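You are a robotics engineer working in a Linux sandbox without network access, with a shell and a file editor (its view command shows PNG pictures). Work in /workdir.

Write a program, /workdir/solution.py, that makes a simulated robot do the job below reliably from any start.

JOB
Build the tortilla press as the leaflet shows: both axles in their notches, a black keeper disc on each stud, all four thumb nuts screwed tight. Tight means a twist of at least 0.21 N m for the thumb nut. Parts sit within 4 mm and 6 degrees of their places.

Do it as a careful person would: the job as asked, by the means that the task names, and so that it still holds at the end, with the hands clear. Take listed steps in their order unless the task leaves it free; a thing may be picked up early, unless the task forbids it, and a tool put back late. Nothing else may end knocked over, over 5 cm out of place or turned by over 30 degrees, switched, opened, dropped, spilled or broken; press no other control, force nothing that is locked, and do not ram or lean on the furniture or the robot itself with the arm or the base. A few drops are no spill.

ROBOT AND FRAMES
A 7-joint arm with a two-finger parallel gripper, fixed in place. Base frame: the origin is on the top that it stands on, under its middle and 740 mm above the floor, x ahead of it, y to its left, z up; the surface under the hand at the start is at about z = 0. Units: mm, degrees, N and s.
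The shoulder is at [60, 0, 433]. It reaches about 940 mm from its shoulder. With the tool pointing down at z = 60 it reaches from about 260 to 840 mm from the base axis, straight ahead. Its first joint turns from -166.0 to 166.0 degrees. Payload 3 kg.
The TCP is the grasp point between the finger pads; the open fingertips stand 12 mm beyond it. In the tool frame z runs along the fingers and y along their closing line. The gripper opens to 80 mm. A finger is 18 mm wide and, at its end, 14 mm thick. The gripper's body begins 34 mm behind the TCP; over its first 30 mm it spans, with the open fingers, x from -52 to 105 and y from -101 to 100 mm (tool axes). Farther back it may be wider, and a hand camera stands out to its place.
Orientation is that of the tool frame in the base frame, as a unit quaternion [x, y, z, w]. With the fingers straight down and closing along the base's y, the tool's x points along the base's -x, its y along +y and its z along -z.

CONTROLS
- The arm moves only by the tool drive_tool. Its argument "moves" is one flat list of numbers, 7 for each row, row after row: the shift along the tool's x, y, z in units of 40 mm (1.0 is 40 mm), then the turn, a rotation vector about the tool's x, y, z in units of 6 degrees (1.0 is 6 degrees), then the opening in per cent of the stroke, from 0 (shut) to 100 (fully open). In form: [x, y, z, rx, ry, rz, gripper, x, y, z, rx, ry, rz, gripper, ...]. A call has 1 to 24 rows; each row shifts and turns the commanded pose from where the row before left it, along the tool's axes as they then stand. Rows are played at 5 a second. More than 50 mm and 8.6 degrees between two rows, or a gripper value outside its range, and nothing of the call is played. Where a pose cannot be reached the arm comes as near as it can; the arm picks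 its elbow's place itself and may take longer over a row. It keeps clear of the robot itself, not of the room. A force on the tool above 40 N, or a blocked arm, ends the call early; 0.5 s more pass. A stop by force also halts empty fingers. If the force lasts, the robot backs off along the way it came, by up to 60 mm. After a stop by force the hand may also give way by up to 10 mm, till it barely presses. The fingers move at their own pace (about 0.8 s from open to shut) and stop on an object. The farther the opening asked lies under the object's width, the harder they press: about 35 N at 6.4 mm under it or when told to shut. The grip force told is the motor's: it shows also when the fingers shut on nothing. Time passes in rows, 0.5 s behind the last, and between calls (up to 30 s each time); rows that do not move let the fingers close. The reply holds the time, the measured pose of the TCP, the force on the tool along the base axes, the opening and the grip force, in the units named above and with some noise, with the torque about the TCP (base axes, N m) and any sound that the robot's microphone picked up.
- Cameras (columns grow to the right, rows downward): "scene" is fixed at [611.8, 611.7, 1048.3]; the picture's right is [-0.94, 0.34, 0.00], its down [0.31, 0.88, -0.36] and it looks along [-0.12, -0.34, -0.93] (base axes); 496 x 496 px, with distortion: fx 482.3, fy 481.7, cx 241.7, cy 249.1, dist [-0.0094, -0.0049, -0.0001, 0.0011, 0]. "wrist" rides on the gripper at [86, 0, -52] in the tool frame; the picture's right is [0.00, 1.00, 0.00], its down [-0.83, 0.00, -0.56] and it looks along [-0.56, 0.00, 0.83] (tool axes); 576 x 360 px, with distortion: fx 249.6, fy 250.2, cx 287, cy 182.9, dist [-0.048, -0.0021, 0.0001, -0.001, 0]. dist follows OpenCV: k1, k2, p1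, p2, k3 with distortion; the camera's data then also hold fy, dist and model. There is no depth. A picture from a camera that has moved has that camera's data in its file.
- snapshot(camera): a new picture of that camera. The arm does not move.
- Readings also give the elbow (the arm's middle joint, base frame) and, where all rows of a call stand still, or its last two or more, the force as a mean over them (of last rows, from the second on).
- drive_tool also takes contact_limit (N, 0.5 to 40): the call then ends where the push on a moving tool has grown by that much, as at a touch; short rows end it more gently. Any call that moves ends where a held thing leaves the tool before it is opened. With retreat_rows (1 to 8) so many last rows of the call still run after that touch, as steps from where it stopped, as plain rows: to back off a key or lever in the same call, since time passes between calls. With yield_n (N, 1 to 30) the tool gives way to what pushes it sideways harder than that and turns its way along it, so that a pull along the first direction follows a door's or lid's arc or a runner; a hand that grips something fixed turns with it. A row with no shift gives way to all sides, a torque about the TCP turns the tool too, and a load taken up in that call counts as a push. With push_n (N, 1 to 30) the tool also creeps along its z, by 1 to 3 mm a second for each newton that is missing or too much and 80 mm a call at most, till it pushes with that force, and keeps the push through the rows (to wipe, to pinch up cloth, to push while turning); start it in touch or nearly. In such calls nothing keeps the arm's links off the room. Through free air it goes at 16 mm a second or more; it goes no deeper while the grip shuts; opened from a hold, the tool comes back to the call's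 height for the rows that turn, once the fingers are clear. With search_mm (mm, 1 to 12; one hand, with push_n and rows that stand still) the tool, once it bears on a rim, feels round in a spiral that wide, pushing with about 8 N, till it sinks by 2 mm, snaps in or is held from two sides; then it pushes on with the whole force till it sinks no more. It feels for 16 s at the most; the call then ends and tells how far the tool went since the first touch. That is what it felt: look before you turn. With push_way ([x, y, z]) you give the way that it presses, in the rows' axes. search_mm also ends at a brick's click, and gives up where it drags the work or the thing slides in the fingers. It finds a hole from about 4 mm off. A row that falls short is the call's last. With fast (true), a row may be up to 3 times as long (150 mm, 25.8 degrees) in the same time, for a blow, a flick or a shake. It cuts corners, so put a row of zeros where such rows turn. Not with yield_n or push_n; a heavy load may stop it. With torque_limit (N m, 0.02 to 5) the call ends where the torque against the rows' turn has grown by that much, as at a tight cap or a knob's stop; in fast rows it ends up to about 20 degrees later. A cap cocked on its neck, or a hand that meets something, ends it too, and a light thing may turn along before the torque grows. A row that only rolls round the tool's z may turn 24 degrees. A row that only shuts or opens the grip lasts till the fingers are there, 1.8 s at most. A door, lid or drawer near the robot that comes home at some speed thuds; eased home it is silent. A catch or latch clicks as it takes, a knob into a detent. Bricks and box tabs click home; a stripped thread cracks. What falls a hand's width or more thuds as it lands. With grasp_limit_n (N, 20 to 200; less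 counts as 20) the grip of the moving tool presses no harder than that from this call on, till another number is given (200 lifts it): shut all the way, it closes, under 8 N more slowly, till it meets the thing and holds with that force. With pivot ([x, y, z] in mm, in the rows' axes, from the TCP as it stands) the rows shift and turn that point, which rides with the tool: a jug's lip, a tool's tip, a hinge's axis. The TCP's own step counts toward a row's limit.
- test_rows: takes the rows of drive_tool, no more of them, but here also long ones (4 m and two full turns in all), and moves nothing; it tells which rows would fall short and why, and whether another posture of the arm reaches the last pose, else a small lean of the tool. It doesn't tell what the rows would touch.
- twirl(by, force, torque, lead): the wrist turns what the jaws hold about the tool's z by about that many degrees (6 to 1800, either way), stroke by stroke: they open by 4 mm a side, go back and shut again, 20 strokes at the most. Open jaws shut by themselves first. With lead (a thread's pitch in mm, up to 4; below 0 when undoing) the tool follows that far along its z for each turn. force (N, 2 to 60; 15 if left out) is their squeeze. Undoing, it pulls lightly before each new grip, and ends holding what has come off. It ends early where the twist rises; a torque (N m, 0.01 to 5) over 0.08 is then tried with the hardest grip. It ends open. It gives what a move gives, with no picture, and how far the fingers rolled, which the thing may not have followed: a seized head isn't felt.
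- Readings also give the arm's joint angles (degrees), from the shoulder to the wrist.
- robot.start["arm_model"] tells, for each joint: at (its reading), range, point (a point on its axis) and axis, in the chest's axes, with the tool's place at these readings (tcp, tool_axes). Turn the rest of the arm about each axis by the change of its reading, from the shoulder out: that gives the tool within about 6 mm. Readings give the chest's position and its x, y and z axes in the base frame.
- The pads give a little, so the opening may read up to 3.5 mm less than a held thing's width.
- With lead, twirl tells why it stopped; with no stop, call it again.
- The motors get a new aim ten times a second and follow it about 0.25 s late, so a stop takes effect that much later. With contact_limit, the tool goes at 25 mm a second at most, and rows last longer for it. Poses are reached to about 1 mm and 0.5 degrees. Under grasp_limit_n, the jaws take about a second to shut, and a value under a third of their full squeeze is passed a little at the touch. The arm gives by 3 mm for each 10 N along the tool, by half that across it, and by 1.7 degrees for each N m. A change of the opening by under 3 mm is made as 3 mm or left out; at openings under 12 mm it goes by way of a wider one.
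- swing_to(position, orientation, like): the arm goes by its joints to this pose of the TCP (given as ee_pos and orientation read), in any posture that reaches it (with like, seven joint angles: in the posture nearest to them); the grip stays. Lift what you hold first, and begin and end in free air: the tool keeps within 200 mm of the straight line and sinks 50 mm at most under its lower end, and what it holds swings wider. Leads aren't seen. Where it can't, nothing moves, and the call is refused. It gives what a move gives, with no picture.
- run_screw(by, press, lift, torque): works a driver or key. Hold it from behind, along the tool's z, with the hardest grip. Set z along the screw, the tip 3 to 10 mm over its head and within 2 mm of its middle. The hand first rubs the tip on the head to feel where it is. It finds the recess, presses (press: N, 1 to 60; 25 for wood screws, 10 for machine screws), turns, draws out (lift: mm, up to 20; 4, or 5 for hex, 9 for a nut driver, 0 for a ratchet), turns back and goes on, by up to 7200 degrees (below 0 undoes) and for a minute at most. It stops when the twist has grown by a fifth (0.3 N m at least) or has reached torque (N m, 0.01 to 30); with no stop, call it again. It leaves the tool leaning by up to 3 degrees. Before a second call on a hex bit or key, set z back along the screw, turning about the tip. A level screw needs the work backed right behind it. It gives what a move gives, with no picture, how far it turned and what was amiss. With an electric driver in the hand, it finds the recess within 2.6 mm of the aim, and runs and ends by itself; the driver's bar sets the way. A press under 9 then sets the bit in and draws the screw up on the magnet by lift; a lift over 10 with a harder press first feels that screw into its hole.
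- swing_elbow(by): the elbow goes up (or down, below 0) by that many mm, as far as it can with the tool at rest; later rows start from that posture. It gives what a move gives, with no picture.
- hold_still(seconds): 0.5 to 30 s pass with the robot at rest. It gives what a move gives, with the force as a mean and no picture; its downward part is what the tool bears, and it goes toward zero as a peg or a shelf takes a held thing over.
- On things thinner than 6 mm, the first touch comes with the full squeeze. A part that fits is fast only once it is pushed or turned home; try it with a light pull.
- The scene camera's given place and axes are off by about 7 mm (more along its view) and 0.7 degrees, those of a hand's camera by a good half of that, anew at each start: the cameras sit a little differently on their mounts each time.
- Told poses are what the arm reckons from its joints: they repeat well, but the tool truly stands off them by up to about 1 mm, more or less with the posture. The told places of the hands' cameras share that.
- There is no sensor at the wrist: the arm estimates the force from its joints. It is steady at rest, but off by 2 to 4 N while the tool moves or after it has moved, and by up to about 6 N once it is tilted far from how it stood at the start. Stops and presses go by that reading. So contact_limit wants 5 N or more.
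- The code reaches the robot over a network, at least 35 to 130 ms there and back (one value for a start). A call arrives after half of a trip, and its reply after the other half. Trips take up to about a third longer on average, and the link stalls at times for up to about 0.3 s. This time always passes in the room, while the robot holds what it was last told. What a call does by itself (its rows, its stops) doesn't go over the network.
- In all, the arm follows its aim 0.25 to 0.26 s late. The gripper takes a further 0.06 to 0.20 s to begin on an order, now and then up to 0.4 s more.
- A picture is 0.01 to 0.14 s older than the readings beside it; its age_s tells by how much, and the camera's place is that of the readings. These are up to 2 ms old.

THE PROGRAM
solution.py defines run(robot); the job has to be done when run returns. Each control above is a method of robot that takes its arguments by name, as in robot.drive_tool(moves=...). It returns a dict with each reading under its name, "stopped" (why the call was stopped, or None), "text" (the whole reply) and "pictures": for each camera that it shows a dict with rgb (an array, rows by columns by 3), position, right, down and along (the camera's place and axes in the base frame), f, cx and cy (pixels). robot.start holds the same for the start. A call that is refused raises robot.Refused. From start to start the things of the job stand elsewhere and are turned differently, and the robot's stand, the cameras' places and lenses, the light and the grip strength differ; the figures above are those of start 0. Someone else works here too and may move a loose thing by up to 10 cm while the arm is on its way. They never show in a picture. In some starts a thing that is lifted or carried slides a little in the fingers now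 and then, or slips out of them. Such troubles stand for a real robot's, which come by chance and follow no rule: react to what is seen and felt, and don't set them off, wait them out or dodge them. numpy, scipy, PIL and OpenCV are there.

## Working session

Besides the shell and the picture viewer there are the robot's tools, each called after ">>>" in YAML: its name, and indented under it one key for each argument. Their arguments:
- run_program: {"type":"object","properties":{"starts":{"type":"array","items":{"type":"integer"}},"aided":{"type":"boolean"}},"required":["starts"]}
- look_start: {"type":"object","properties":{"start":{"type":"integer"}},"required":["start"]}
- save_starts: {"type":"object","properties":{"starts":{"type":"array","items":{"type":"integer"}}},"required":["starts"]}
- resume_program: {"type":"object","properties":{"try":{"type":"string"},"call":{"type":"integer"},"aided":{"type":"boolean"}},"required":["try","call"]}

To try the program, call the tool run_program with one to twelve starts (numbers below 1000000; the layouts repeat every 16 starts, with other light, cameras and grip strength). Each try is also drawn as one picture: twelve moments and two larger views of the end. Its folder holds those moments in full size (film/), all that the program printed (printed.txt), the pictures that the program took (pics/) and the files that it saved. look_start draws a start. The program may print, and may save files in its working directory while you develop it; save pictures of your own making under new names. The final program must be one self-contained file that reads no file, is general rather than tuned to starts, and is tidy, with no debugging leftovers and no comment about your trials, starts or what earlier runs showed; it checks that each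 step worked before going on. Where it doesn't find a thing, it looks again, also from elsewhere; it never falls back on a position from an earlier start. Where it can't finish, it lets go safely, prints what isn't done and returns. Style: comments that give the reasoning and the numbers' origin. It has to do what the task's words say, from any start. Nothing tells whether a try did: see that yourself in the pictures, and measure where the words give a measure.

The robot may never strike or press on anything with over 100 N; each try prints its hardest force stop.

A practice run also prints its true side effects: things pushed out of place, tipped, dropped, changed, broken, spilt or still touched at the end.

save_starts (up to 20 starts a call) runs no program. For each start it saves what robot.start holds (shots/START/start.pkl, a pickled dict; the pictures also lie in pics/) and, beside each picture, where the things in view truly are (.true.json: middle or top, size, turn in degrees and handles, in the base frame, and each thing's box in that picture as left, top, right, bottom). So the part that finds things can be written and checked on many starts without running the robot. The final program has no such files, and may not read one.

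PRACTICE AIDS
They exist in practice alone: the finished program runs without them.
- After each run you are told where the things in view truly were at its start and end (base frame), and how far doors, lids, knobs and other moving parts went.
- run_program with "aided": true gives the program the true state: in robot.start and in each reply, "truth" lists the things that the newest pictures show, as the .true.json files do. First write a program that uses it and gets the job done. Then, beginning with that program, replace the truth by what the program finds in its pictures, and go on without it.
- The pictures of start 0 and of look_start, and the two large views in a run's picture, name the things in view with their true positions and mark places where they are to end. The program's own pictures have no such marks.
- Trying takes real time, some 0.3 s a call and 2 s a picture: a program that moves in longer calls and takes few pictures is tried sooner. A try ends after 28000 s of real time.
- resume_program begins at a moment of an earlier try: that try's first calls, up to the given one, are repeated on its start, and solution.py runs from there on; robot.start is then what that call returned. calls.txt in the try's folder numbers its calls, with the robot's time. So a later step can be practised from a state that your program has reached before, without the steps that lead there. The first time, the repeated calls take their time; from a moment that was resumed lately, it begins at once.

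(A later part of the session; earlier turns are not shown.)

>>> run_program:
  starts: [92,93,94,95,96,97,98,99,100,101,102,103]

```text
start 92: the program ran to its end; ended at 2338 s after 991 calls; force stops 0; side effects: tp nut0 on the floor; picture: runs/031_start92/film.png
truly, at the start (base frame, mm): press base middle [493.0, 332.0, 59.0], turned -179.0 degrees; hinge yoke middle [517.0, 186.0, 13.0], turned -103.0 degrees; top plate middle [825.0, 357.0, 26.0], turned 93.0 degrees; lever post middle [272.0, 217.0, 36.0], turned 38.0 degrees; lever post middle [-36.0, 274.0, 32.0], turned -95.0 degrees; press lever middle [70.0, 328.0, 15.0], turned -90.0 degrees; keeper disc middle [386.0, 185.0, 5.0], turned 27.0 degrees; keeper disc middle [200.0, 296.0, 9.0], turned 180.0 degrees; keeper disc middle [549.0, 472.0, 5.0], turned 70.0 degrees; keeper disc middle [212.0, 373.0, 9.0], turned -103.0 degrees; thumb nut middle [99.0, 520.0, 8.0], turned -91.0 degrees; thumb nut middle [436.0, 464.0, 8.0], turned 49.0 degrees; thumb nut middle [282.0, 409.0, 12.0], turned -6.0 degrees; thumb nut middle [130.0, 331.0, 12.0], turned 180.0 degrees; small parts tray middle [170.0, 326.0, 5.0], turned -180.0 degrees
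truly, at the end (base frame, mm): press base middle [494.0, 331.0, 59.0], turned -179.0 degrees; hinge yoke middle [597.0, 333.0, 49.0], turned -179.0 degrees; top plate middle [511.0, 332.0, 58.0], turned -179.0 degrees; lever post middle [389.0, 366.0, 64.0], turned 1.0 degrees; lever post middle [391.0, 292.0, 64.0], turned -179.0 degrees; press lever middle [486.0, 331.0, 91.0], turned -178.0 degrees; keeper disc middle [391.0, 285.0, 101.0], turned 59.0 degrees; keeper disc middle [389.0, 373.0, 101.0], turned -104.0 degrees; keeper disc middle [596.0, 399.0, 66.0], turned -71.0 degrees; thumb nut middle [-90.0, 263.0, -732.0], turned -119.0 degrees; thumb nut middle [436.0, 464.0, 8.0], turned 49.0 degrees; thumb nut middle [599.0, 267.0, 78.0], turned 47.0 degrees; thumb nut middle [596.0, 399.0, 78.0], turned -169.0 degrees; small parts tray middle [170.0, 326.0, 5.0], turned -180.0 degrees
hinge yoke
    the yoke is not where it was
top plate
lever post 1
    the post slipped out of the fingers
lever post 2
press lever
keeper disc on short stud 1
keeper disc on short stud 2
    the disc does not sit in its place
keeper disc on tall stud 1
keeper disc on tall stud 2
thumb nut on short stud 1
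thumb nut on short stud 2
thumb nut on tall stud 1
    the nut slipped out of the fingers
    the nut is not where it was
    the nut is not where it was
    the arm did not get there (None)
    the arm did not get there (None)
    the arm did not get there (None)
    the arm did not get there (None)
    the arm did not get there (None)
    the arm did not get there (None)
    the arm did not get there (None)
    the nut is not where it was
    the nut is not where it was
    the nut is not where it was
    the nut is not where it was
    the nut is not where it was
    the nut is not where it was
Stopped: the thumb nut on tall stud 1 could not be put in place
Not done: thumb nut on short stud 1, thumb nut on short stud 2, thumb nut on tall stud 1, thumb nut on tall stud 2.

start 93: the program ran to its end; ended at 1419 s after 448 calls; force stops 0; side effects: none; picture: runs/031_start93/film.png
truly, at the start (base frame, mm): press base middle [431.0, 337.0, 59.0], turned -175.0 degrees; hinge yoke middle [792.0, 226.0, 17.0], turned -108.0 degrees; top plate middle [785.0, 362.0, 26.0], turned -178.0 degrees; lever post middle [234.0, 359.0, 36.0], turned -95.0 degrees; lever post middle [219.0, 438.0, 36.0], turned 119.0 degrees; press lever middle [19.0, 318.0, 15.0], turned -90.0 degrees; keeper disc middle [235.0, 237.0, 9.0], turned -37.0 degrees; keeper disc middle [150.0, 286.0, 9.0], turned -180.0 degrees; keeper disc middle [410.0, 481.0, 5.0], turned -124.0 degrees; keeper disc middle [149.0, 358.0, 9.0], turned -180.0 degrees; thumb nut middle [326.0, 493.0, 8.0], turned -33.0 degrees; thumb nut middle [420.0, 196.0, 8.0], turned 76.0 degrees; thumb nut middle [116.0, 455.0, 12.0], turned 168.0 degrees; thumb nut middle [79.0, 321.0,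 12.0], turned -180.0 degrees; small parts tray middle [119.0, 316.0, 5.0], turned -180.0 degrees
truly, at the end (base frame, mm): press base middle [431.0, 335.0, 59.0], turned -175.0 degrees; hinge yoke middle [533.0, 345.0, 49.0], turned -175.0 degrees; top plate middle [447.0, 337.0, 58.0], turned -175.0 degrees; lever post middle [330.0, 289.0, 64.0], turned -175.0 degrees; lever post middle [324.0, 363.0, 64.0], turned 5.0 degrees; press lever middle [423.0, 334.0, 91.0], turned -175.0 degrees; keeper disc middle [540.0, 280.0, 66.0], turned 74.0 degrees; keeper disc middle [323.0, 369.0, 100.0], turned 36.0 degrees; keeper disc middle [331.0, 282.0, 100.0], turned -103.0 degrees; keeper disc middle [527.0, 411.0, 66.0], turned -144.0 degrees; thumb nut middle [540.0, 279.0, 78.0], turned 127.0 degrees; thumb nut middle [323.0, 370.0, 112.0], turned -140.0 degrees; thumb nut middle [331.0, 282.0, 112.0], turned 122.0 degrees; thumb nut middle [528.0, 410.0, 78.0], turned -7.0 degrees; tortilla press leaflet middle [446.0, 7.0, 133.0], turned 172.0 degrees; small parts tray middle [119.0, 316.0, 5.0], turned -180.0 degrees
hinge yoke
top plate
lever post 1
lever post 2
press lever
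keeper disc on short stud 1
keeper disc on short stud 2
keeper disc on tall stud 1
keeper disc on tall stud 2
thumb nut on short stud 1
thumb nut on short stud 2
thumb nut on tall stud 1
thumb nut on tall stud 2
The press is built and its nuts are tight.

start 94: the program ran to its end; ended at 1413 s after 462 calls; force stops 0; side effects: none; picture: runs/031_start94/film.png
truly, at the start (base frame, mm): press base middle [627.0, -187.0, 59.0], turned -135.0 degrees; hinge yoke middle [717.0, -500.0, 17.0], turned -133.0 degrees; top plate middle [826.0, -382.0, 26.0], turned 137.0 degrees; lever post middle [306.0, -107.0, 36.0], turned 28.0 degrees; lever post middle [270.0, -34.0, 36.0], turned -135.0 degrees; press lever middle [274.0, 112.0, 15.0], turned -135.0 degrees; keeper disc middle [589.0, -5.0, 5.0], turned 168.0 degrees; keeper disc middle [344.0, -2.0, 9.0], turned 135.0 degrees; keeper disc middle [435.0, -147.0, 5.0], turned 89.0 degrees; keeper disc middle [409.0, 22.0, 9.0], turned -177.0 degrees; thumb nut middle [388.0, -202.0, 8.0], turned 19.0 degrees; thumb nut middle [486.0, 40.0, 12.0], turned -54.0 degrees; thumb nut middle [508.0, 150.0, 8.0], turned -120.0 degrees; thumb nut middle [319.0, 72.0, 12.0], turned 135.0 degrees; small parts tray middle [344.0, 40.0, 5.0], turned 135.0 degrees
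truly, at the end (base frame, mm): press base middle [626.0, -187.0, 59.0], turned -134.0 degrees; hinge yoke middle [698.0, -113.0, 49.0], turned -135.0 degrees; top plate middle [638.0, -175.0, 58.0], turned -135.0 degrees; lever post middle [527.0, -235.0, 64.0], turned 45.0 degrees; lever post middle [579.0, -287.0, 64.0], turned -135.0 degrees; press lever middle [620.0, -193.0, 91.0], turned -135.0 degrees; keeper disc middle [522.0, -231.0, 100.0], turned -162.0 degrees; keeper disc middle [746.0, -160.0, 66.0], turned -74.0 degrees; keeper disc middle [584.0, -292.0, 100.0], turned -61.0 degrees; keeper disc middle [652.0, -67.0, 66.0], turned -27.0 degrees; thumb nut middle [522.0, -230.0, 112.0], turned 144.0 degrees; thumb nut middle [746.0, -159.0, 78.0], turned -3.0 degrees; thumb nut middle [584.0, -292.0, 112.0], turned -159.0 degrees; thumb nut middle [651.0, -66.0, 78.0], turned 163.0 degrees; large parts tray middle [795.0, -415.0, 5.0], turned 137.0 degrees; tortilla press leaflet middle [365.0, -434.0, 133.0], turned 132.0 degrees
hinge yoke
top plate
lever post 1
lever post 2
press lever
keeper disc on short stud 1
keeper disc on short stud 2
keeper disc on tall stud 1
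keeper disc on tall stud 2
thumb nut on short stud 1
thumb nut on short stud 2
thumb nut on tall stud 1
thumb nut on tall stud 2
The press is built and its nuts are tight.

start 95: the program ran to its end; ended at 1655 s after 581 calls; force stops 0; side effects: none; picture: runs/031_start95/film.png
truly, at the start (base frame, mm): press base middle [542.0, 289.0, 59.0], turned 180.0 degrees; hinge yoke middle [867.0, 169.0, 17.0], turned -87.0 degrees; top plate middle [824.0, 321.0, 26.0], turned -84.0 degrees; lever post middle [588.0, 146.0, 32.0], turned 9.0 degrees; lever post middle [457.0, 123.0, 32.0], turned -84.0 degrees; press lever middle [120.0, 278.0, 15.0], turned -90.0 degrees; keeper disc middle [247.0, 398.0, 9.0], turned 180.0 degrees; keeper disc middle [250.0, 246.0, 9.0], turned 180.0 degrees; keeper disc middle [640.0, 441.0, 5.0], turned 64.0 degrees; keeper disc middle [250.0, 318.0, 9.0], turned 180.0 degrees; thumb nut middle [468.0, 435.0, 8.0], turned 130.0 degrees; thumb nut middle [190.0, 459.0, 8.0], turned -19.0 degrees; thumb nut middle [357.0, 381.0, 12.0], turned -109.0 degrees; thumb nut middle [180.0, 281.0, 12.0], turned 180.0 degrees; tortilla press leaflet middle [522.0, -21.0, 133.0], turned -178.0 degrees; small parts tray middle [220.0, 276.0, 5.0], turned -180.0 degrees
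truly, at the end (base frame, mm): press base middle [541.0, 288.0, 59.0], turned 180.0 degrees; hinge yoke middle [645.0, 287.0, 49.0], turned 0.0 degrees; top plate middle [558.0, 288.0, 58.0], turned 180.0 degrees; lever post middle [437.0, 325.0, 64.0], turned -1.0 degrees; lever post middle [437.0, 251.0, 64.0], turned 180.0 degrees; press lever middle [533.0, 288.0, 91.0], turned 180.0 degrees; keeper disc middle [437.0, 244.0, 100.0], turned 171.0 degrees; keeper disc middle [645.0, 222.0, 66.0], turned -149.0 degrees; keeper disc middle [438.0, 333.0, 100.0], turned -72.0 degrees; keeper disc middle [646.0, 354.0, 66.0], turned -149.0 degrees; thumb nut middle [437.0, 332.0, 112.0], turned 87.0 degrees; thumb nut middle [645.0, 222.0, 78.0], turned -75.0 degrees; thumb nut middle [437.0, 244.0, 112.0], turned 92.0 degrees; thumb nut middle [645.0, 354.0, 78.0], turned 1.0 degrees; tortilla press leaflet middle [522.0, -21.0, 133.0], turned -178.0 degrees; large parts tray middle [862.0, 284.0, 5.0], turned -177.0 degrees
hinge yoke
    the yoke is not where it was
top plate
lever post 1
lever post 2
press lever
    the lever does not sit in its place
keeper disc on short stud 1
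keeper disc on short stud 2
keeper disc on tall stud 1
keeper disc on tall stud 2
    there is no disc in sight
thumb nut on short stud 1
thumb nut on short stud 2
thumb nut on tall stud 1
thumb nut on tall stud 2
The press is built and its nuts are tight.

start 96: the program ran to its end; ended at 1653 s after 553 calls; force stops 0; side effects: none; picture: runs/031_start96/film.png
truly, at the start (base frame, mm): press base middle [525.0, 264.0, 59.0], turned -178.0 degrees; hinge yoke middle [825.0, 145.0, 17.0], turned -89.0 degrees; top plate middle [822.0, 305.0, 26.0], turned -179.0 degrees; lever post middle [314.0, 144.0, 36.0], turned -180.0 degrees; lever post middle [312.0, 275.0, 36.0], turned -66.0 degrees; press lever middle [120.0, 278.0, 15.0], turned -90.0 degrees; keeper disc middle [589.0, 125.0, 5.0], turned -22.0 degrees; keeper disc middle [236.0, 254.0, 9.0], turned 7.0 degrees; keeper disc middle [539.0, 431.0, 5.0], turned -152.0 degrees; keeper disc middle [250.0, 318.0, 9.0], turned 180.0 degrees; thumb nut middle [277.0, 397.0, 12.0], turned 47.0 degrees; thumb nut middle [195.0, 344.0, 12.0], turned 160.0 degrees; thumb nut middle [182.0, 462.0, 8.0], turned -38.0 degrees; thumb nut middle [180.0, 281.0, 12.0], turned 180.0 degrees; tortilla press leaflet middle [514.0, -19.0, 133.0], turned 179.0 degrees
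truly, at the end (base frame, mm): press base middle [523.0, 263.0, 59.0], turned -178.0 degrees; hinge yoke middle [626.0, 266.0, 49.0], turned -178.0 degrees; top plate middle [540.0, 264.0, 58.0], turned -178.0 degrees; lever post middle [421.0, 222.0, 64.0], turned -178.0 degrees; lever post middle [418.0, 296.0, 64.0], turned 2.0 degrees; press lever middle [516.0, 263.0, 91.0], turned -178.0 degrees; keeper disc middle [421.0, 216.0, 100.0], turned 160.0 degrees; keeper disc middle [418.0, 303.0, 100.0], turned 100.0 degrees; keeper disc middle [625.0, 333.0, 66.0], turned 1.0 degrees; keeper disc middle [630.0, 201.0, 66.0], turned 167.0 degrees; thumb nut middle [629.0, 200.0, 78.0], turned 4.0 degrees; thumb nut middle [625.0, 332.0, 78.0], turned 161.0 degrees; thumb nut middle [421.0, 216.0, 112.0], turned -82.0 degrees; thumb nut middle [418.0, 304.0, 112.0], turned 36.0 degrees; tortilla press leaflet middle [514.0, -19.0, 133.0], turned 179.0 degrees; large parts tray middle [823.0, 260.0, 5.0], turned -179.0 degrees
hinge yoke
    the yoke is not where it was
    the yoke slipped out of the fingers
top plate
lever post 1
lever post 2
press lever
keeper disc on short stud 1
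keeper disc on short stud 2
keeper disc on tall stud 1
keeper disc on tall stud 2
thumb nut on short stud 1
thumb nut on short stud 2
thumb nut on tall stud 1
thumb nut on tall stud 2
The press is built and its nuts are tight.

start 97: the program ran to its end; ended at 1656 s after 583 calls; force stops 0; side effects: none; picture: runs/031_start97/film.png
truly, at the start (base frame, mm): press base middle [521.0, 381.0, 59.0], turned 179.0 degrees; hinge yoke middle [840.0, 261.0, 17.0], turned -90.0 degrees; top plate middle [786.0, 412.0, 26.0], turned 99.0 degrees; lever post middle [481.0, 241.0, 32.0], turned -99.0 degrees; lever post middle [295.0, 281.0, 36.0], turned 45.0 degrees; press lever middle [120.0, 378.0, 15.0], turned -90.0 degrees; keeper disc middle [442.0, 527.0, 5.0], turned -130.0 degrees; keeper disc middle [250.0, 346.0, 9.0], turned -180.0 degrees; keeper disc middle [23.0, 449.0, 5.0], turned -150.0 degrees; keeper disc middle [263.0, 414.0, 9.0], turned 57.0 degrees; thumb nut middle [595.0, 524.0, 8.0], turned -53.0 degrees; thumb nut middle [514.0, 543.0, 8.0], turned -78.0 degrees; thumb nut middle [288.0, 552.0, 8.0], turned -77.0 degrees; thumb nut middle [180.0, 381.0, 12.0], turned -180.0 degrees; tortilla press leaflet middle [559.0, 57.0, 133.0], turned 172.0 degrees; small parts tray middle [220.0, 376.0, 5.0], turned -180.0 degrees
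truly, at the end (base frame, mm): press base middle [520.0, 380.0, 59.0], turned 179.0 degrees; hinge yoke middle [623.0, 379.0, 49.0], turned 179.0 degrees; top plate middle [538.0, 380.0, 58.0], turned 179.0 degrees; lever post middle [416.0, 345.0, 64.0], turned 179.0 degrees; lever post middle [417.0, 419.0, 64.0], turned -2.0 degrees; press lever middle [512.0, 381.0, 91.0], turned 179.0 degrees; keeper disc middle [416.0, 339.0, 100.0], turned -161.0 degrees; keeper disc middle [623.0, 313.0, 66.0], turned -151.0 degrees; keeper disc middle [417.0, 427.0, 100.0], turned 103.0 degrees; keeper disc middle [625.0, 445.0, 66.0], turned 86.0 degrees; thumb nut middle [415.0, 338.0, 112.0], turned -67.0 degrees; thumb nut middle [623.0, 313.0, 78.0], turned 93.0 degrees; thumb nut middle [417.0, 426.0, 112.0], turned -104.0 degrees; thumb nut middle [625.0, 445.0, 78.0], turned -178.0 degrees; tortilla press leaflet middle [559.0, 57.0, 133.0], turned 172.0 degrees; large parts tray middle [839.0, 376.0, 5.0], turned -180.0 degrees
hinge yoke
    the yoke slipped out of the fingers
top plate
lever post 1
lever post 2
press lever
    the lever slipped out of the fingers
keeper disc on short stud 1
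keeper disc on short stud 2
    the disc slipped out of the fingers
keeper disc on tall stud 1
keeper disc on tall stud 2
thumb nut on short stud 1
thumb nut on short stud 2
thumb nut on tall stud 1
thumb nut on tall stud 2
The press is built and its nuts are tight.

start 98: the program ran to its end; ended at 1432 s after 474 calls; force stops 0; side effects: none; picture: runs/031_start98/film.png
truly, at the start (base frame, mm): press base middle [529.0, 271.0, 59.0], turned -177.0 degrees; hinge yoke middle [854.0, 155.0, 17.0], turned -93.0 degrees; top plate middle [863.0, 315.0, 26.0], turned 177.0 degrees; lever post middle [510.0, 123.0, 32.0], turned 90.0 degrees; lever post middle [4.0, 354.0, 32.0], turned -166.0 degrees; press lever middle [120.0, 278.0, 15.0], turned -90.0 degrees; keeper disc middle [339.0, 293.0, 9.0], turned 63.0 degrees; keeper disc middle [250.0, 246.0, 9.0], turned 180.0 degrees; keeper disc middle [340.0, 364.0, 9.0], turned -53.0 degrees; keeper disc middle [250.0, 318.0, 9.0], turned 180.0 degrees; thumb nut middle [338.0, 463.0, 8.0], turned -31.0 degrees; thumb nut middle [454.0, 425.0, 8.0], turned 53.0 degrees; thumb nut middle [377.0, 98.0, 8.0], turned -168.0 degrees; thumb nut middle [180.0, 281.0, 12.0], turned 180.0 degrees; small parts tray middle [220.0, 276.0, 5.0], turned -180.0 degrees
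truly, at the end (base frame, mm): press base middle [528.0, 270.0, 59.0], turned -177.0 degrees; hinge yoke middle [631.0, 276.0, 49.0], turned -177.0 degrees; top plate middle [545.0, 272.0, 58.0], turned -177.0 degrees; lever post middle [426.0, 228.0, 64.0], turned -177.0 degrees; lever post middle [422.0, 301.0, 64.0], turned 3.0 degrees; press lever middle [520.0, 270.0, 91.0], turned -177.0 degrees; keeper disc middle [426.0, 221.0, 100.0], turned 157.0 degrees; keeper disc middle [635.0, 210.0, 66.0], turned -147.0 degrees; keeper disc middle [421.0, 308.0, 100.0], turned 40.0 degrees; keeper disc middle [628.0, 342.0, 66.0], turned -147.0 degrees; thumb nut middle [635.0, 209.0, 78.0], turned -85.0 degrees; thumb nut middle [421.0, 309.0, 112.0], turned 1.0 degrees; thumb nut middle [426.0, 221.0, 112.0], turned -41.0 degrees; thumb nut middle [628.0, 341.0, 78.0], turned 22.0 degrees; tortilla press leaflet middle [493.0, -49.0, 133.0], turned 175.0 degrees; large parts tray middle [857.0, 269.0, 5.0], turned 177.0 degrees
hinge yoke
top plate
lever post 1
lever post 2
press lever
keeper disc on short stud 1
keeper disc on short stud 2
keeper disc on tall stud 1
keeper disc on tall stud 2
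thumb nut on short stud 1
thumb nut on short stud 2
thumb nut on tall stud 1
thumb nut on tall stud 2
The press is built and its nuts are tight.

start 99: the program ran to its end; ended at 1661 s after 571 calls; force stops 0; side effects: none; picture: runs/031_start99/film.png
truly, at the start (base frame, mm): press base middle [536.0, 328.0, 59.0], turned 180.0 degrees; hinge yoke middle [836.0, 209.0, 17.0], turned -89.0 degrees; top plate middle [834.0, 369.0, 26.0], turned -179.0 degrees; lever post middle [579.0, 191.0, 32.0], turned 146.0 degrees; lever post middle [235.0, 241.0, 36.0], turned -83.0 degrees; press lever middle [118.0, 325.0, 15.0], turned -90.0 degrees; keeper disc middle [296.0, 506.0, 5.0], turned -154.0 degrees; keeper disc middle [248.0, 294.0, 9.0], turned -180.0 degrees; keeper disc middle [342.0, 439.0, 9.0], turned -4.0 degrees; keeper disc middle [248.0, 366.0, 9.0], turned -180.0 degrees; thumb nut middle [405.0, 485.0, 8.0], turned 7.0 degrees; thumb nut middle [500.0, 486.0, 8.0], turned -76.0 degrees; thumb nut middle [151.0, 493.0, 9.0], turned 120.0 degrees; thumb nut middle [178.0, 328.0, 12.0], turned -180.0 degrees; small parts tray middle [218.0, 323.0, 5.0], turned -180.0 degrees; tortilla press leaflet middle [472.0, 21.0, 133.0], turned -173.0 degrees
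truly, at the end (base frame, mm): press base middle [534.0, 327.0, 59.0], turned 180.0 degrees; hinge yoke middle [638.0, 326.0, 49.0], turned 179.0 degrees; top plate middle [552.0, 327.0, 58.0], turned 179.0 degrees; lever post middle [429.0, 291.0, 64.0], turned 180.0 degrees; lever post middle [430.0, 364.0, 64.0], turned -1.0 degrees; press lever middle [526.0, 327.0, 91.0], turned 180.0 degrees; keeper disc middle [430.0, 371.0, 100.0], turned -154.0 degrees; keeper disc middle [637.0, 260.0, 66.0], turned -150.0 degrees; keeper disc middle [430.0, 284.0, 100.0], turned 86.0 degrees; keeper disc middle [639.0, 393.0, 66.0], turned -150.0 degrees; thumb nut middle [637.0, 260.0, 78.0], turned 86.0 degrees; thumb nut middle [430.0, 372.0, 112.0], turned 106.0 degrees; thumb nut middle [430.0, 284.0, 112.0], turned -104.0 degrees; thumb nut middle [638.0, 392.0, 78.0], turned -178.0 degrees; tortilla press leaflet middle [472.0, 21.0, 133.0], turned -173.0 degrees; large parts tray middle [834.0, 324.0, 5.0], turned -179.0 degrees
hinge yoke
top plate
lever post 1
lever post 2
press lever
keeper disc on short stud 1
keeper disc on short stud 2
keeper disc on tall stud 1
keeper disc on tall stud 2
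thumb nut on short stud 1
thumb nut on short stud 2
thumb nut on tall stud 1
thumb nut on tall stud 2
    there is no nut in sight
    the nut is not where it was
The press is built and its nuts are tight.

start 100: the program ran to its end; ended at 2025 s after 585 calls; force stops 0; side effects: none; picture: runs/031_start100/film.png
truly, at the start (base frame, mm): press base middle [485.0, 335.0, 59.0], turned -179.0 degrees; hinge yoke middle [790.0, 211.0, 17.0], turned -90.0 degrees; top plate middle [790.0, 371.0, 26.0], turned 180.0 degrees; lever post middle [277.0, 105.0, 32.0], turned -44.0 degrees; lever post middle [246.0, 204.0, 36.0], turned 128.0 degrees; press lever middle [70.0, 328.0, 15.0], turned -90.0 degrees; keeper disc middle [276.0, 326.0, 9.0], turned -149.0 degrees; keeper disc middle [192.0, 304.0, 9.0], turned 127.0 degrees; keeper disc middle [427.0, 180.0, 5.0], turned 82.0 degrees; keeper disc middle [200.0, 368.0, 9.0], turned 180.0 degrees; thumb nut middle [341.0, 270.0, 8.0], turned 2.0 degrees; thumb nut middle [192.0, 473.0, 12.0], turned -160.0 degrees; thumb nut middle [246.0, 512.0, 8.0], turned -85.0 degrees; thumb nut middle [130.0, 331.0, 12.0], turned 180.0 degrees; tortilla press leaflet middle [531.0, 34.0, 133.0], turned 179.0 degrees
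truly, at the end (base frame, mm): press base middle [483.0, 334.0, 59.0], turned -179.0 degrees; hinge yoke middle [587.0, 335.0, 49.0], turned -179.0 degrees; top plate middle [500.0, 335.0, 58.0], turned -179.0 degrees; lever post middle [380.0, 296.0, 64.0], turned -179.0 degrees; lever post middle [378.0, 369.0, 64.0], turned 1.0 degrees; press lever middle [475.0, 334.0, 91.0], turned -179.0 degrees; keeper disc middle [588.0, 270.0, 66.0], turned -44.0 degrees; keeper disc middle [378.0, 377.0, 100.0], turned -156.0 degrees; keeper disc middle [380.0, 290.0, 101.0], turned -112.0 degrees; keeper disc middle [586.0, 401.0, 66.0], turned -142.0 degrees; thumb nut middle [341.0, 270.0, 8.0], turned 2.0 degrees; thumb nut middle [379.0, 377.0, 112.0], turned -52.0 degrees; thumb nut middle [588.0, 270.0, 78.0], turned -110.0 degrees; thumb nut middle [586.0, 402.0, 78.0], turned -170.0 degrees; small parts tray middle [170.0, 326.0, 5.0], turned -180.0 degrees; tortilla press leaflet middle [531.0, 34.0, 133.0], turned 179.0 degrees
hinge yoke
top plate
lever post 1
lever post 2
press lever
keeper disc on short stud 1
keeper disc on short stud 2
keeper disc on tall stud 1
keeper disc on tall stud 2
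thumb nut on short stud 1
thumb nut on short stud 2
    the nut slipped out of the fingers
thumb nut on tall stud 1
    the nut slipped out of the fingers
thumb nut on tall stud 2
    there is no room for the fingers at the nut
    there is no room for the fingers at the nut
    there is no room for the fingers at the nut
    there is no room for the fingers at the nut
    there is no room for the fingers at the nut
    there is no room for the fingers at the nut
    there is no room for the fingers at the nut
    there is no room for the fingers at the nut
    there is no room for the fingers at the nut
    there is no room for the fingers at the nut
    there is no room for the fingers at the nut
    there is no room for the fingers at the nut
    there is no room for the fingers at the nut
    there is no room for the fingers at the nut
    there is no room for the fingers at the nut
    there is no room for the fingers at the nut
Stopped: the thumb nut on tall stud 2 could not be put in place
Not done: thumb nut on short stud 1, thumb nut on short stud 2, thumb nut on tall stud 1, thumb nut on tall stud 2.

start 101: the program ran to its end; ended at 1654 s after 561 calls; force stops 0; side effects: none; picture: runs/031_start101/film.png
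truly, at the start (base frame, mm): press base middle [524.0, 278.0, 59.0], turned 179.0 degrees; hinge yoke middle [837.0, 153.0, 17.0], turned -89.0 degrees; top plate middle [859.0, 318.0, 26.0], turned -128.0 degrees; lever post middle [313.0, 195.0, 36.0], turned 60.0 degrees; lever post middle [220.0, 171.0, 36.0], turned -90.0 degrees; press lever middle [120.0, 278.0, 15.0], turned -90.0 degrees; keeper disc middle [511.0, 119.0, 5.0], turned -71.0 degrees; keeper disc middle [250.0, 246.0, 9.0], turned -180.0 degrees; keeper disc middle [498.0, 433.0, 5.0], turned -50.0 degrees; keeper disc middle [250.0, 318.0, 9.0], turned -180.0 degrees; thumb nut middle [627.0, 425.0, 8.0], turned 179.0 degrees; thumb nut middle [413.0, 443.0, 8.0], turned -38.0 degrees; thumb nut middle [323.0, 270.0, 12.0], turned -166.0 degrees; thumb nut middle [180.0, 281.0, 12.0], turned -180.0 degrees; tortilla press leaflet middle [540.0, -46.0, 133.0], turned -177.0 degrees
truly, at the end (base frame, mm): press base middle [522.0, 279.0, 59.0], turned 178.0 degrees; hinge yoke middle [625.0, 275.0, 49.0], turned -2.0 degrees; top plate middle [539.0, 278.0, 58.0], turned 178.0 degrees; lever post middle [420.0, 319.0, 64.0], turned -2.0 degrees; lever post middle [417.0, 245.0, 64.0], turned 178.0 degrees; press lever middle [514.0, 279.0, 91.0], turned 178.0 degrees; keeper disc middle [416.0, 238.0, 100.0], turned 76.0 degrees; keeper disc middle [623.0, 210.0, 66.0], turned -152.0 degrees; keeper disc middle [420.0, 327.0, 100.0], turned 99.0 degrees; keeper disc middle [628.0, 341.0, 66.0], turned -152.0 degrees; thumb nut middle [417.0, 239.0, 112.0], turned 1.0 degrees; thumb nut middle [420.0, 326.0, 112.0], turned -39.0 degrees; thumb nut middle [624.0, 209.0, 78.0], turned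 -168.0 degrees; thumb nut middle [629.0, 341.0, 78.0], turned 13.0 degrees; tortilla press leaflet middle [540.0, -46.0, 133.0], turned -177.0 degrees; large parts tray middle [835.0, 268.0, 5.0], turned -179.0 degrees
hinge yoke
top plate
lever post 1
lever post 2
    the post would not go into its place
press lever
keeper disc on short stud 1
keeper disc on short stud 2
keeper disc on tall stud 1
keeper disc on tall stud 2
thumb nut on short stud 1
thumb nut on short stud 2
thumb nut on tall stud 1
thumb nut on tall stud 2
The press is built and its nuts are tight.

start 102: the program ran to its end; ended at 1583 s after 527 calls; force stops 0; side effects: none; picture: runs/031_start102/film.png
truly, at the start (base frame, mm): press base middle [480.0, 314.0, 59.0], turned -174.0 degrees; hinge yoke middle [798.0, 207.0, 17.0], turned -88.0 degrees; top plate middle [814.0, 371.0, 26.0], turned -122.0 degrees; lever post middle [226.0, 438.0, 36.0], turned 22.0 degrees; lever post middle [254.0, 271.0, 36.0], turned -8.0 degrees; press lever middle [70.0, 328.0, 15.0], turned -90.0 degrees; keeper disc middle [371.0, 474.0, 5.0], turned -23.0 degrees; keeper disc middle [200.0, 296.0, 9.0], turned 180.0 degrees; keeper disc middle [146.0, 418.0, 9.0], turned -176.0 degrees; keeper disc middle [200.0, 368.0, 9.0], turned 180.0 degrees; thumb nut middle [194.0, 217.0, 12.0], turned 129.0 degrees; thumb nut middle [433.0, 490.0, 8.0], turned 80.0 degrees; thumb nut middle [234.0, 515.0, 8.0], turned 6.0 degrees; thumb nut middle [130.0, 331.0, 12.0], turned 180.0 degrees; small parts tray middle [170.0, 326.0, 5.0], turned -180.0 degrees
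truly, at the end (base frame, mm): press base middle [479.0, 313.0, 59.0], turned -174.0 degrees; hinge yoke middle [581.0, 323.0, 49.0], turned 6.0 degrees; top plate middle [496.0, 314.0, 58.0], turned -174.0 degrees; lever post middle [372.0, 339.0, 64.0], turned 6.0 degrees; lever post middle [379.0, 266.0, 64.0], turned -174.0 degrees; press lever middle [471.0, 312.0, 91.0], turned -174.0 degrees; keeper disc middle [380.0, 258.0, 100.0], turned 13.0 degrees; keeper disc middle [371.0, 346.0, 100.0], turned -99.0 degrees; keeper disc middle [575.0, 389.0, 66.0], turned -65.0 degrees; keeper disc middle [589.0, 257.0, 66.0], turned -144.0 degrees; thumb nut middle [380.0, 259.0, 112.0], turned -176.0 degrees; thumb nut middle [589.0, 257.0, 78.0], turned -180.0 degrees; thumb nut middle [371.0, 346.0, 112.0], turned -13.0 degrees; thumb nut middle [576.0, 388.0, 78.0], turned -169.0 degrees; tortilla press leaflet middle [495.0, 5.0, 133.0], turned -174.0 degrees; large parts tray middle [794.0, 322.0, 5.0], turned -178.0 degrees
hinge yoke
top plate
lever post 1
    the post would not go into its place
lever post 2
press lever
keeper disc on short stud 1
keeper disc on short stud 2
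keeper disc on tall stud 1
keeper disc on tall stud 2
thumb nut on short stud 1
thumb nut on short stud 2
thumb nut on tall stud 1
thumb nut on tall stud 2
The press is built and its nuts are tight.

start 103: the program ran to its end; ended at 1481 s after 478 calls; force stops 0; side effects: none; picture: runs/031_start103/film.png
truly, at the start (base frame, mm): press base middle [376.0, -430.0, 59.0], turned 90.0 degrees; hinge yoke middle [272.0, -729.0, 17.0], turned 174.0 degrees; top plate middle [428.0, -747.0, 26.0], turned 169.0 degrees; lever post middle [242.0, -215.0, 36.0], turned -114.0 degrees; lever post middle [334.0, -248.0, 36.0], turned -73.0 degrees; press lever middle [367.0, -24.0, 15.0], turned -179.0 degrees; keeper disc middle [562.0, -260.0, 5.0], turned 6.0 degrees; keeper disc middle [336.0, -154.0, 9.0], turned 91.0 degrees; keeper disc middle [531.0, -387.0, 5.0], turned 45.0 degrees; keeper disc middle [408.0, -154.0, 9.0], turned 91.0 degrees; thumb nut middle [239.0, -409.0, 8.0], turned 146.0 degrees; thumb nut middle [551.0, -482.0, 8.0], turned 81.0 degrees; thumb nut middle [549.0, -120.0, 8.0], turned -155.0 degrees; thumb nut middle [371.0, -84.0, 12.0], turned 91.0 degrees; tortilla press leaflet middle [90.0, -389.0, 133.0], turned 90.0 degrees; small parts tray middle [366.0, -124.0, 5.0], turned 91.0 degrees
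truly, at the end (base frame, mm): press base middle [374.0, -428.0, 59.0], turned 90.0 degrees; hinge yoke middle [375.0, -532.0, 49.0], turned 90.0 degrees; top plate middle [374.0, -446.0, 58.0], turned 90.0 degrees; lever post middle [337.0, -325.0, 64.0], turned 90.0 degrees; lever post middle [411.0, -324.0, 64.0], turned -90.0 degrees; press lever middle [374.0, -420.0, 91.0], turned 90.0 degrees; keeper disc middle [441.0, -532.0, 66.0], turned 20.0 degrees; keeper disc middle [417.0, -325.0, 100.0], turned 31.0 degrees; keeper disc middle [330.0, -325.0, 100.0], turned -105.0 degrees; keeper disc middle [309.0, -532.0, 66.0], turned 32.0 degrees; thumb nut middle [418.0, -324.0, 112.0], turned -69.0 degrees; thumb nut middle [441.0, -532.0, 78.0], turned -114.0 degrees; thumb nut middle [309.0, -533.0, 78.0], turned 166.0 degrees; thumb nut middle [330.0, -325.0, 112.0], turned -17.0 degrees; tortilla press leaflet middle [90.0, -389.0, 133.0], turned 90.0 degrees; large parts tray middle [387.0, -741.0, 5.0], turned 84.0 degrees
hinge yoke
top plate
lever post 1
    the post is not where it was
lever post 2
press lever
keeper disc on short stud 1
keeper disc on short stud 2
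keeper disc on tall stud 1
keeper disc on tall stud 2
thumb nut on short stud 1
    the nut is not where it was
thumb nut on short stud 2
thumb nut on tall stud 1
thumb nut on tall stud 2
The press is built and its nuts are tight.
```

View /workdir/runs/031_start92/film.png

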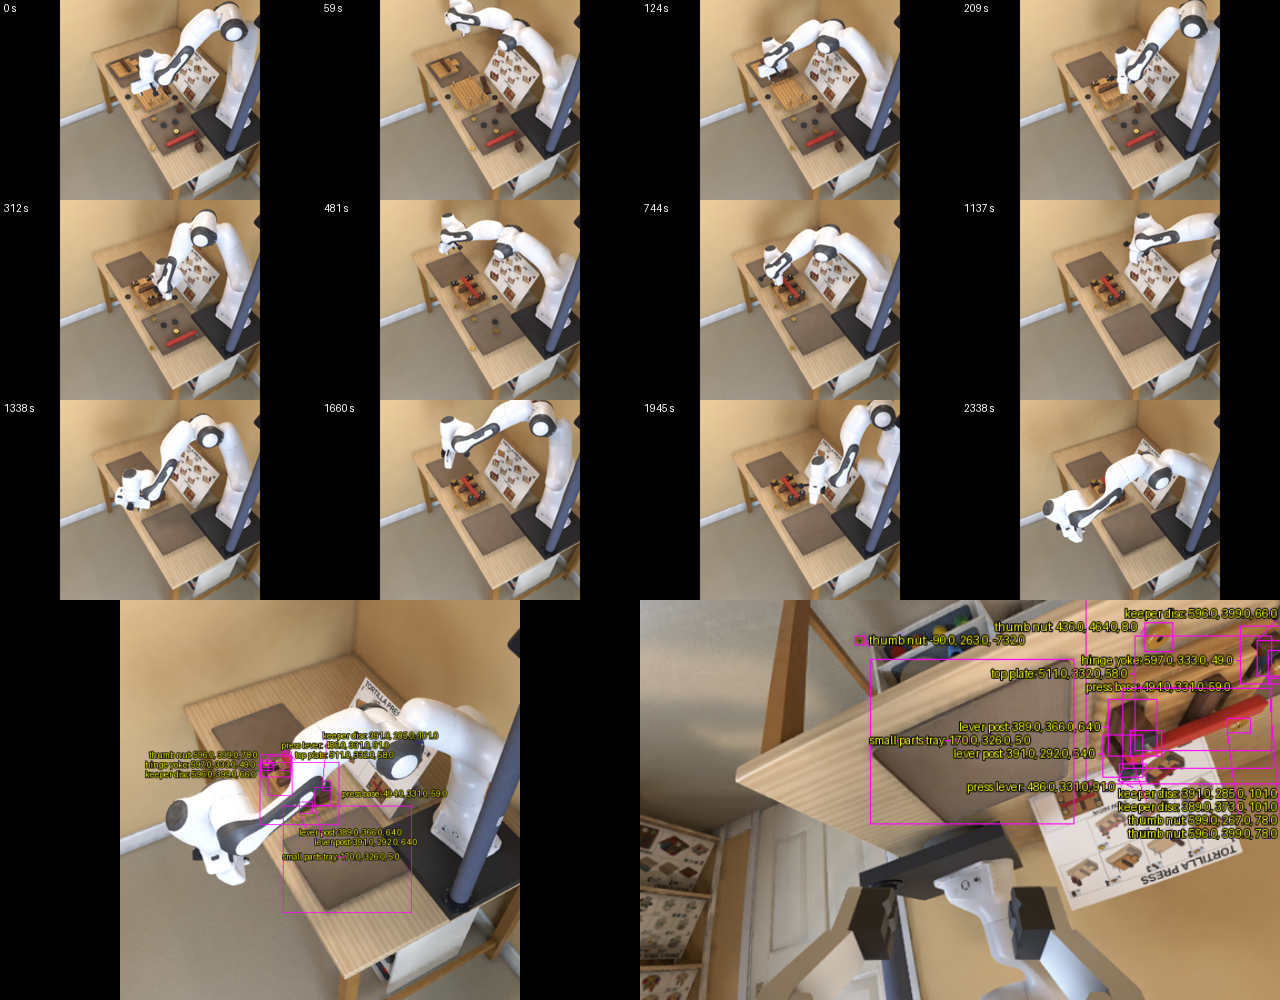

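View /workdir/runs/031_start100/film.png

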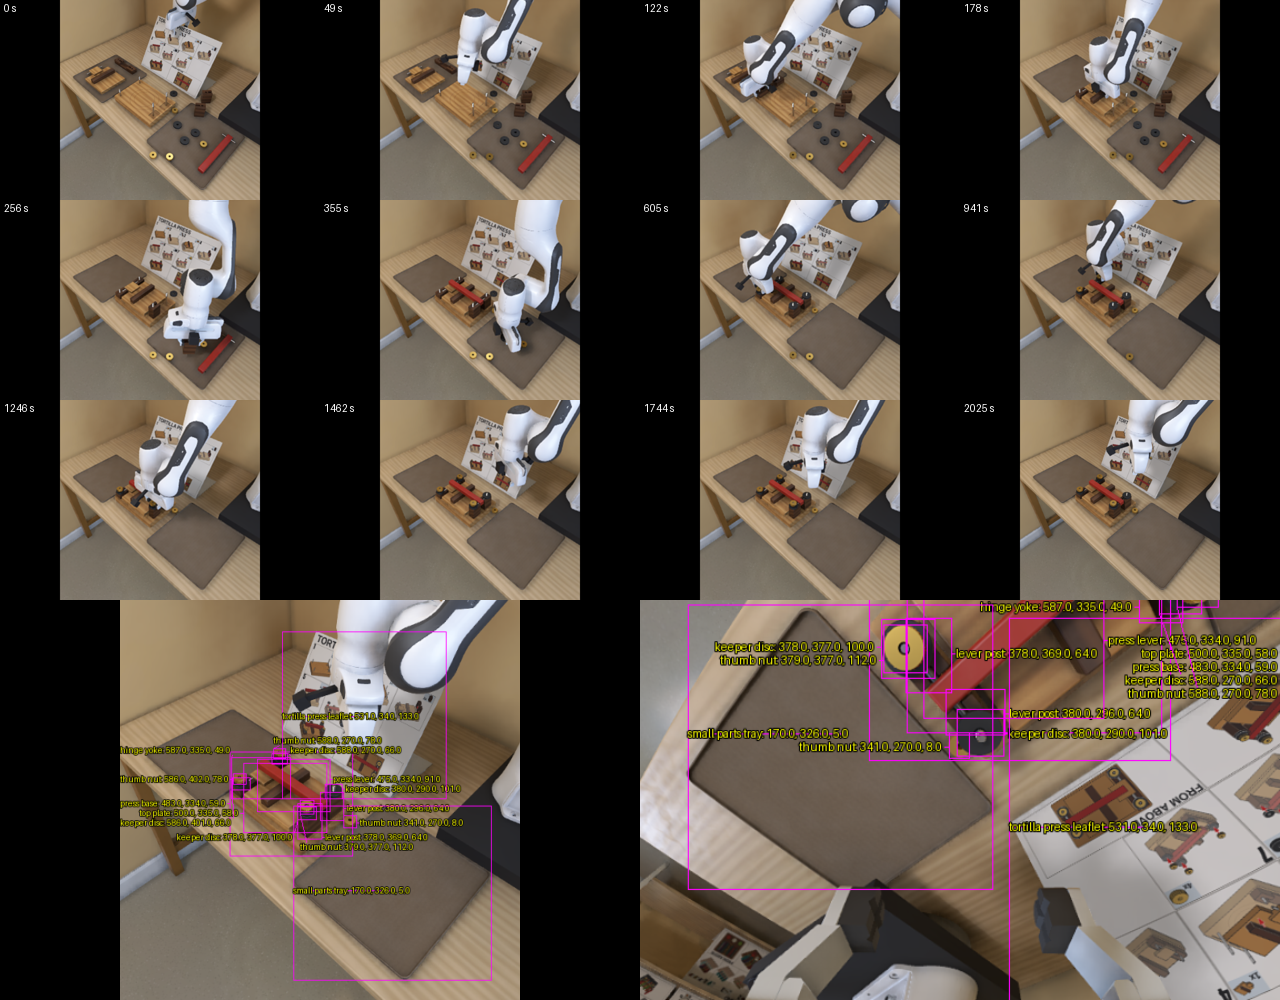

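```bash
cd /workdir; cp solution.py dev/final_031.py; ls runs/031_start92 runs/031_start92/pics | head -30; ls runs/031_start92/pics | wc -l; head -30 runs/031_start92/calls.txt; cat dev/dbg.py dev/e4.py dev/build.py
```

```text
runs/031_start92:
calls.txt
film
film.png
pics
printed.txt
solution.py

runs/031_start92/pics:
000_scene.json
000_scene.png
000_wrist.json
000_wrist.png
003_scene.json
003_scene.png
005_wrist.json
005_wrist.png
008_wrist.json
008_wrist.png
010_wrist.json
010_wrist.png
014_wrist.json
014_wrist.png
019_wrist.json
019_wrist.png
022_wrist.json
022_wrist.png
024_wrist.json
024_wrist.png
030_wrist.json
654
1 1.0 s drive_tool
2 2.2 s drive_tool
3 2.2 s snapshot
4 6.5 s drive_tool
5 6.6 s snapshot
6 11.1 s drive_tool
7 11.2 s snapshot
8 15.0 s drive_tool
9 15.1 s snapshot
10 20.5 s drive_tool
11 24.7 s drive_tool
12 24.8 s snapshot
13 30.1 s drive_tool
14 32.0 s swing_to
15 34.8 s drive_tool
16 34.9 s snapshot
17 39.0 s drive_tool
18 39.0 s snapshot
19 43.0 s drive_tool
20 43.1 s snapshot
21 45.6 s drive_tool
22 47.7 s swing_to
23 52.7 s drive_tool
24 52.8 s snapshot
25 58.9 s drive_tool
26 59.0 s snapshot
27 62.9 s drive_tool
28 62.9 s snapshot
29 68.2 s drive_tool
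30 68.3 s snapshot
from lay import *
from replay import Replay
from lay import _load
class Lazy:
    def __init__(s,R,mount):
        s.R,s.mount,s.idx,s.c=R,mount,{},{}; last=R.start
        for i,(n,k,r) in enumerate(R.log):
            if isinstance(r,dict) and 'finger_gap' in r: last=r
            if n=='snapshot' and k['camera']=='wrist': s.idx[i]=last
    def __iter__(s): return iter(s.idx)
    def __contains__(s,i): return i in s.idx
    def items(s): return ((i,s[i]) for i in s.idx)
    def __getitem__(s,i):
        if i not in s.c:
            v=s.c[i]=View(s.R.reply(i)['pictures']['wrist'],s.mount,s.idx[i].get('finger_gap',80)); v.n=i; v.last=s.idx[i]
        return s.c[i]
class Run:
    def __init__(s,name):
        s.name=name; s.R=Replay(name); s.states,am,cp=pickle.load(open(f'/workdir/runs/{name}/states.pkl','rb'))
        s.mount=np.array(s.states[max(s.states)]['mount']); s.V=Lazy(s.R,s.mount)
        s.start=dict(s.R.start,arm_model=am); s.start['chest position']=cp
    def job(s,n,after=False):
        k=min([m for m in s.states if m>=n] or [max(s.states)]) if after else max(m for m in s.states if m<=n)
        r=R(); r.start=s.start; job=Job(r); _load(job,s.states[k]); return job
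    def calls(s,a,b):
        for i in range(a,b):
            n,k,r=s.R.log[i]
            if n=='snapshot': print(i,'look'); continue
            print(i,n,len(k.get('moves',[]))//7,{x:y for x,y in k.items() if x not in('moves','push_way','like','orientation','position')},r['ee_pos'],r['finger_gap'],r['force'],(r['stopped'] or '')[:70])
def run(robot):
    rec=_Rec(robot); rec.quiet=True
    try:
        job=Job(rec)
        def work():
            if _STATE: _load(job,_STATE)
            job.build()
        for step in (work,job.withdraw):
            try: step()
            except (Trouble,robot.Refused) as e: print('GAVE UP',e)
        if not all(p.done for p in job.places): print('GAVE UP',len([p.name for p in job.places if not p.done]),[p.name for p in job.places if not p.done][0])
    finally: rec.save()
import sys,glob,pickle
src=''.join(open(f).read() for f in sorted(glob.glob('/workdir/dev/p[0-9]_*.py')))
st,n0,model=None,0,{}
if len(sys.argv)>2:
    states,am,cp=pickle.load(open(f'/workdir/runs/{sys.argv[2]}/states.pkl','rb')); n0=int(sys.argv[3]); st=states[n0]; model={'arm_model':am,'chest position':cp}
src+=f'\n_STATE={st!r}\n_N0={n0}\n_MODEL={model!r}\n'.replace('np.float64','float')+open('/workdir/dev/hook.py').read()+open('/workdir/dev/'+sys.argv[1]).read()
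open('/workdir/solution.py','w').write(src)
```

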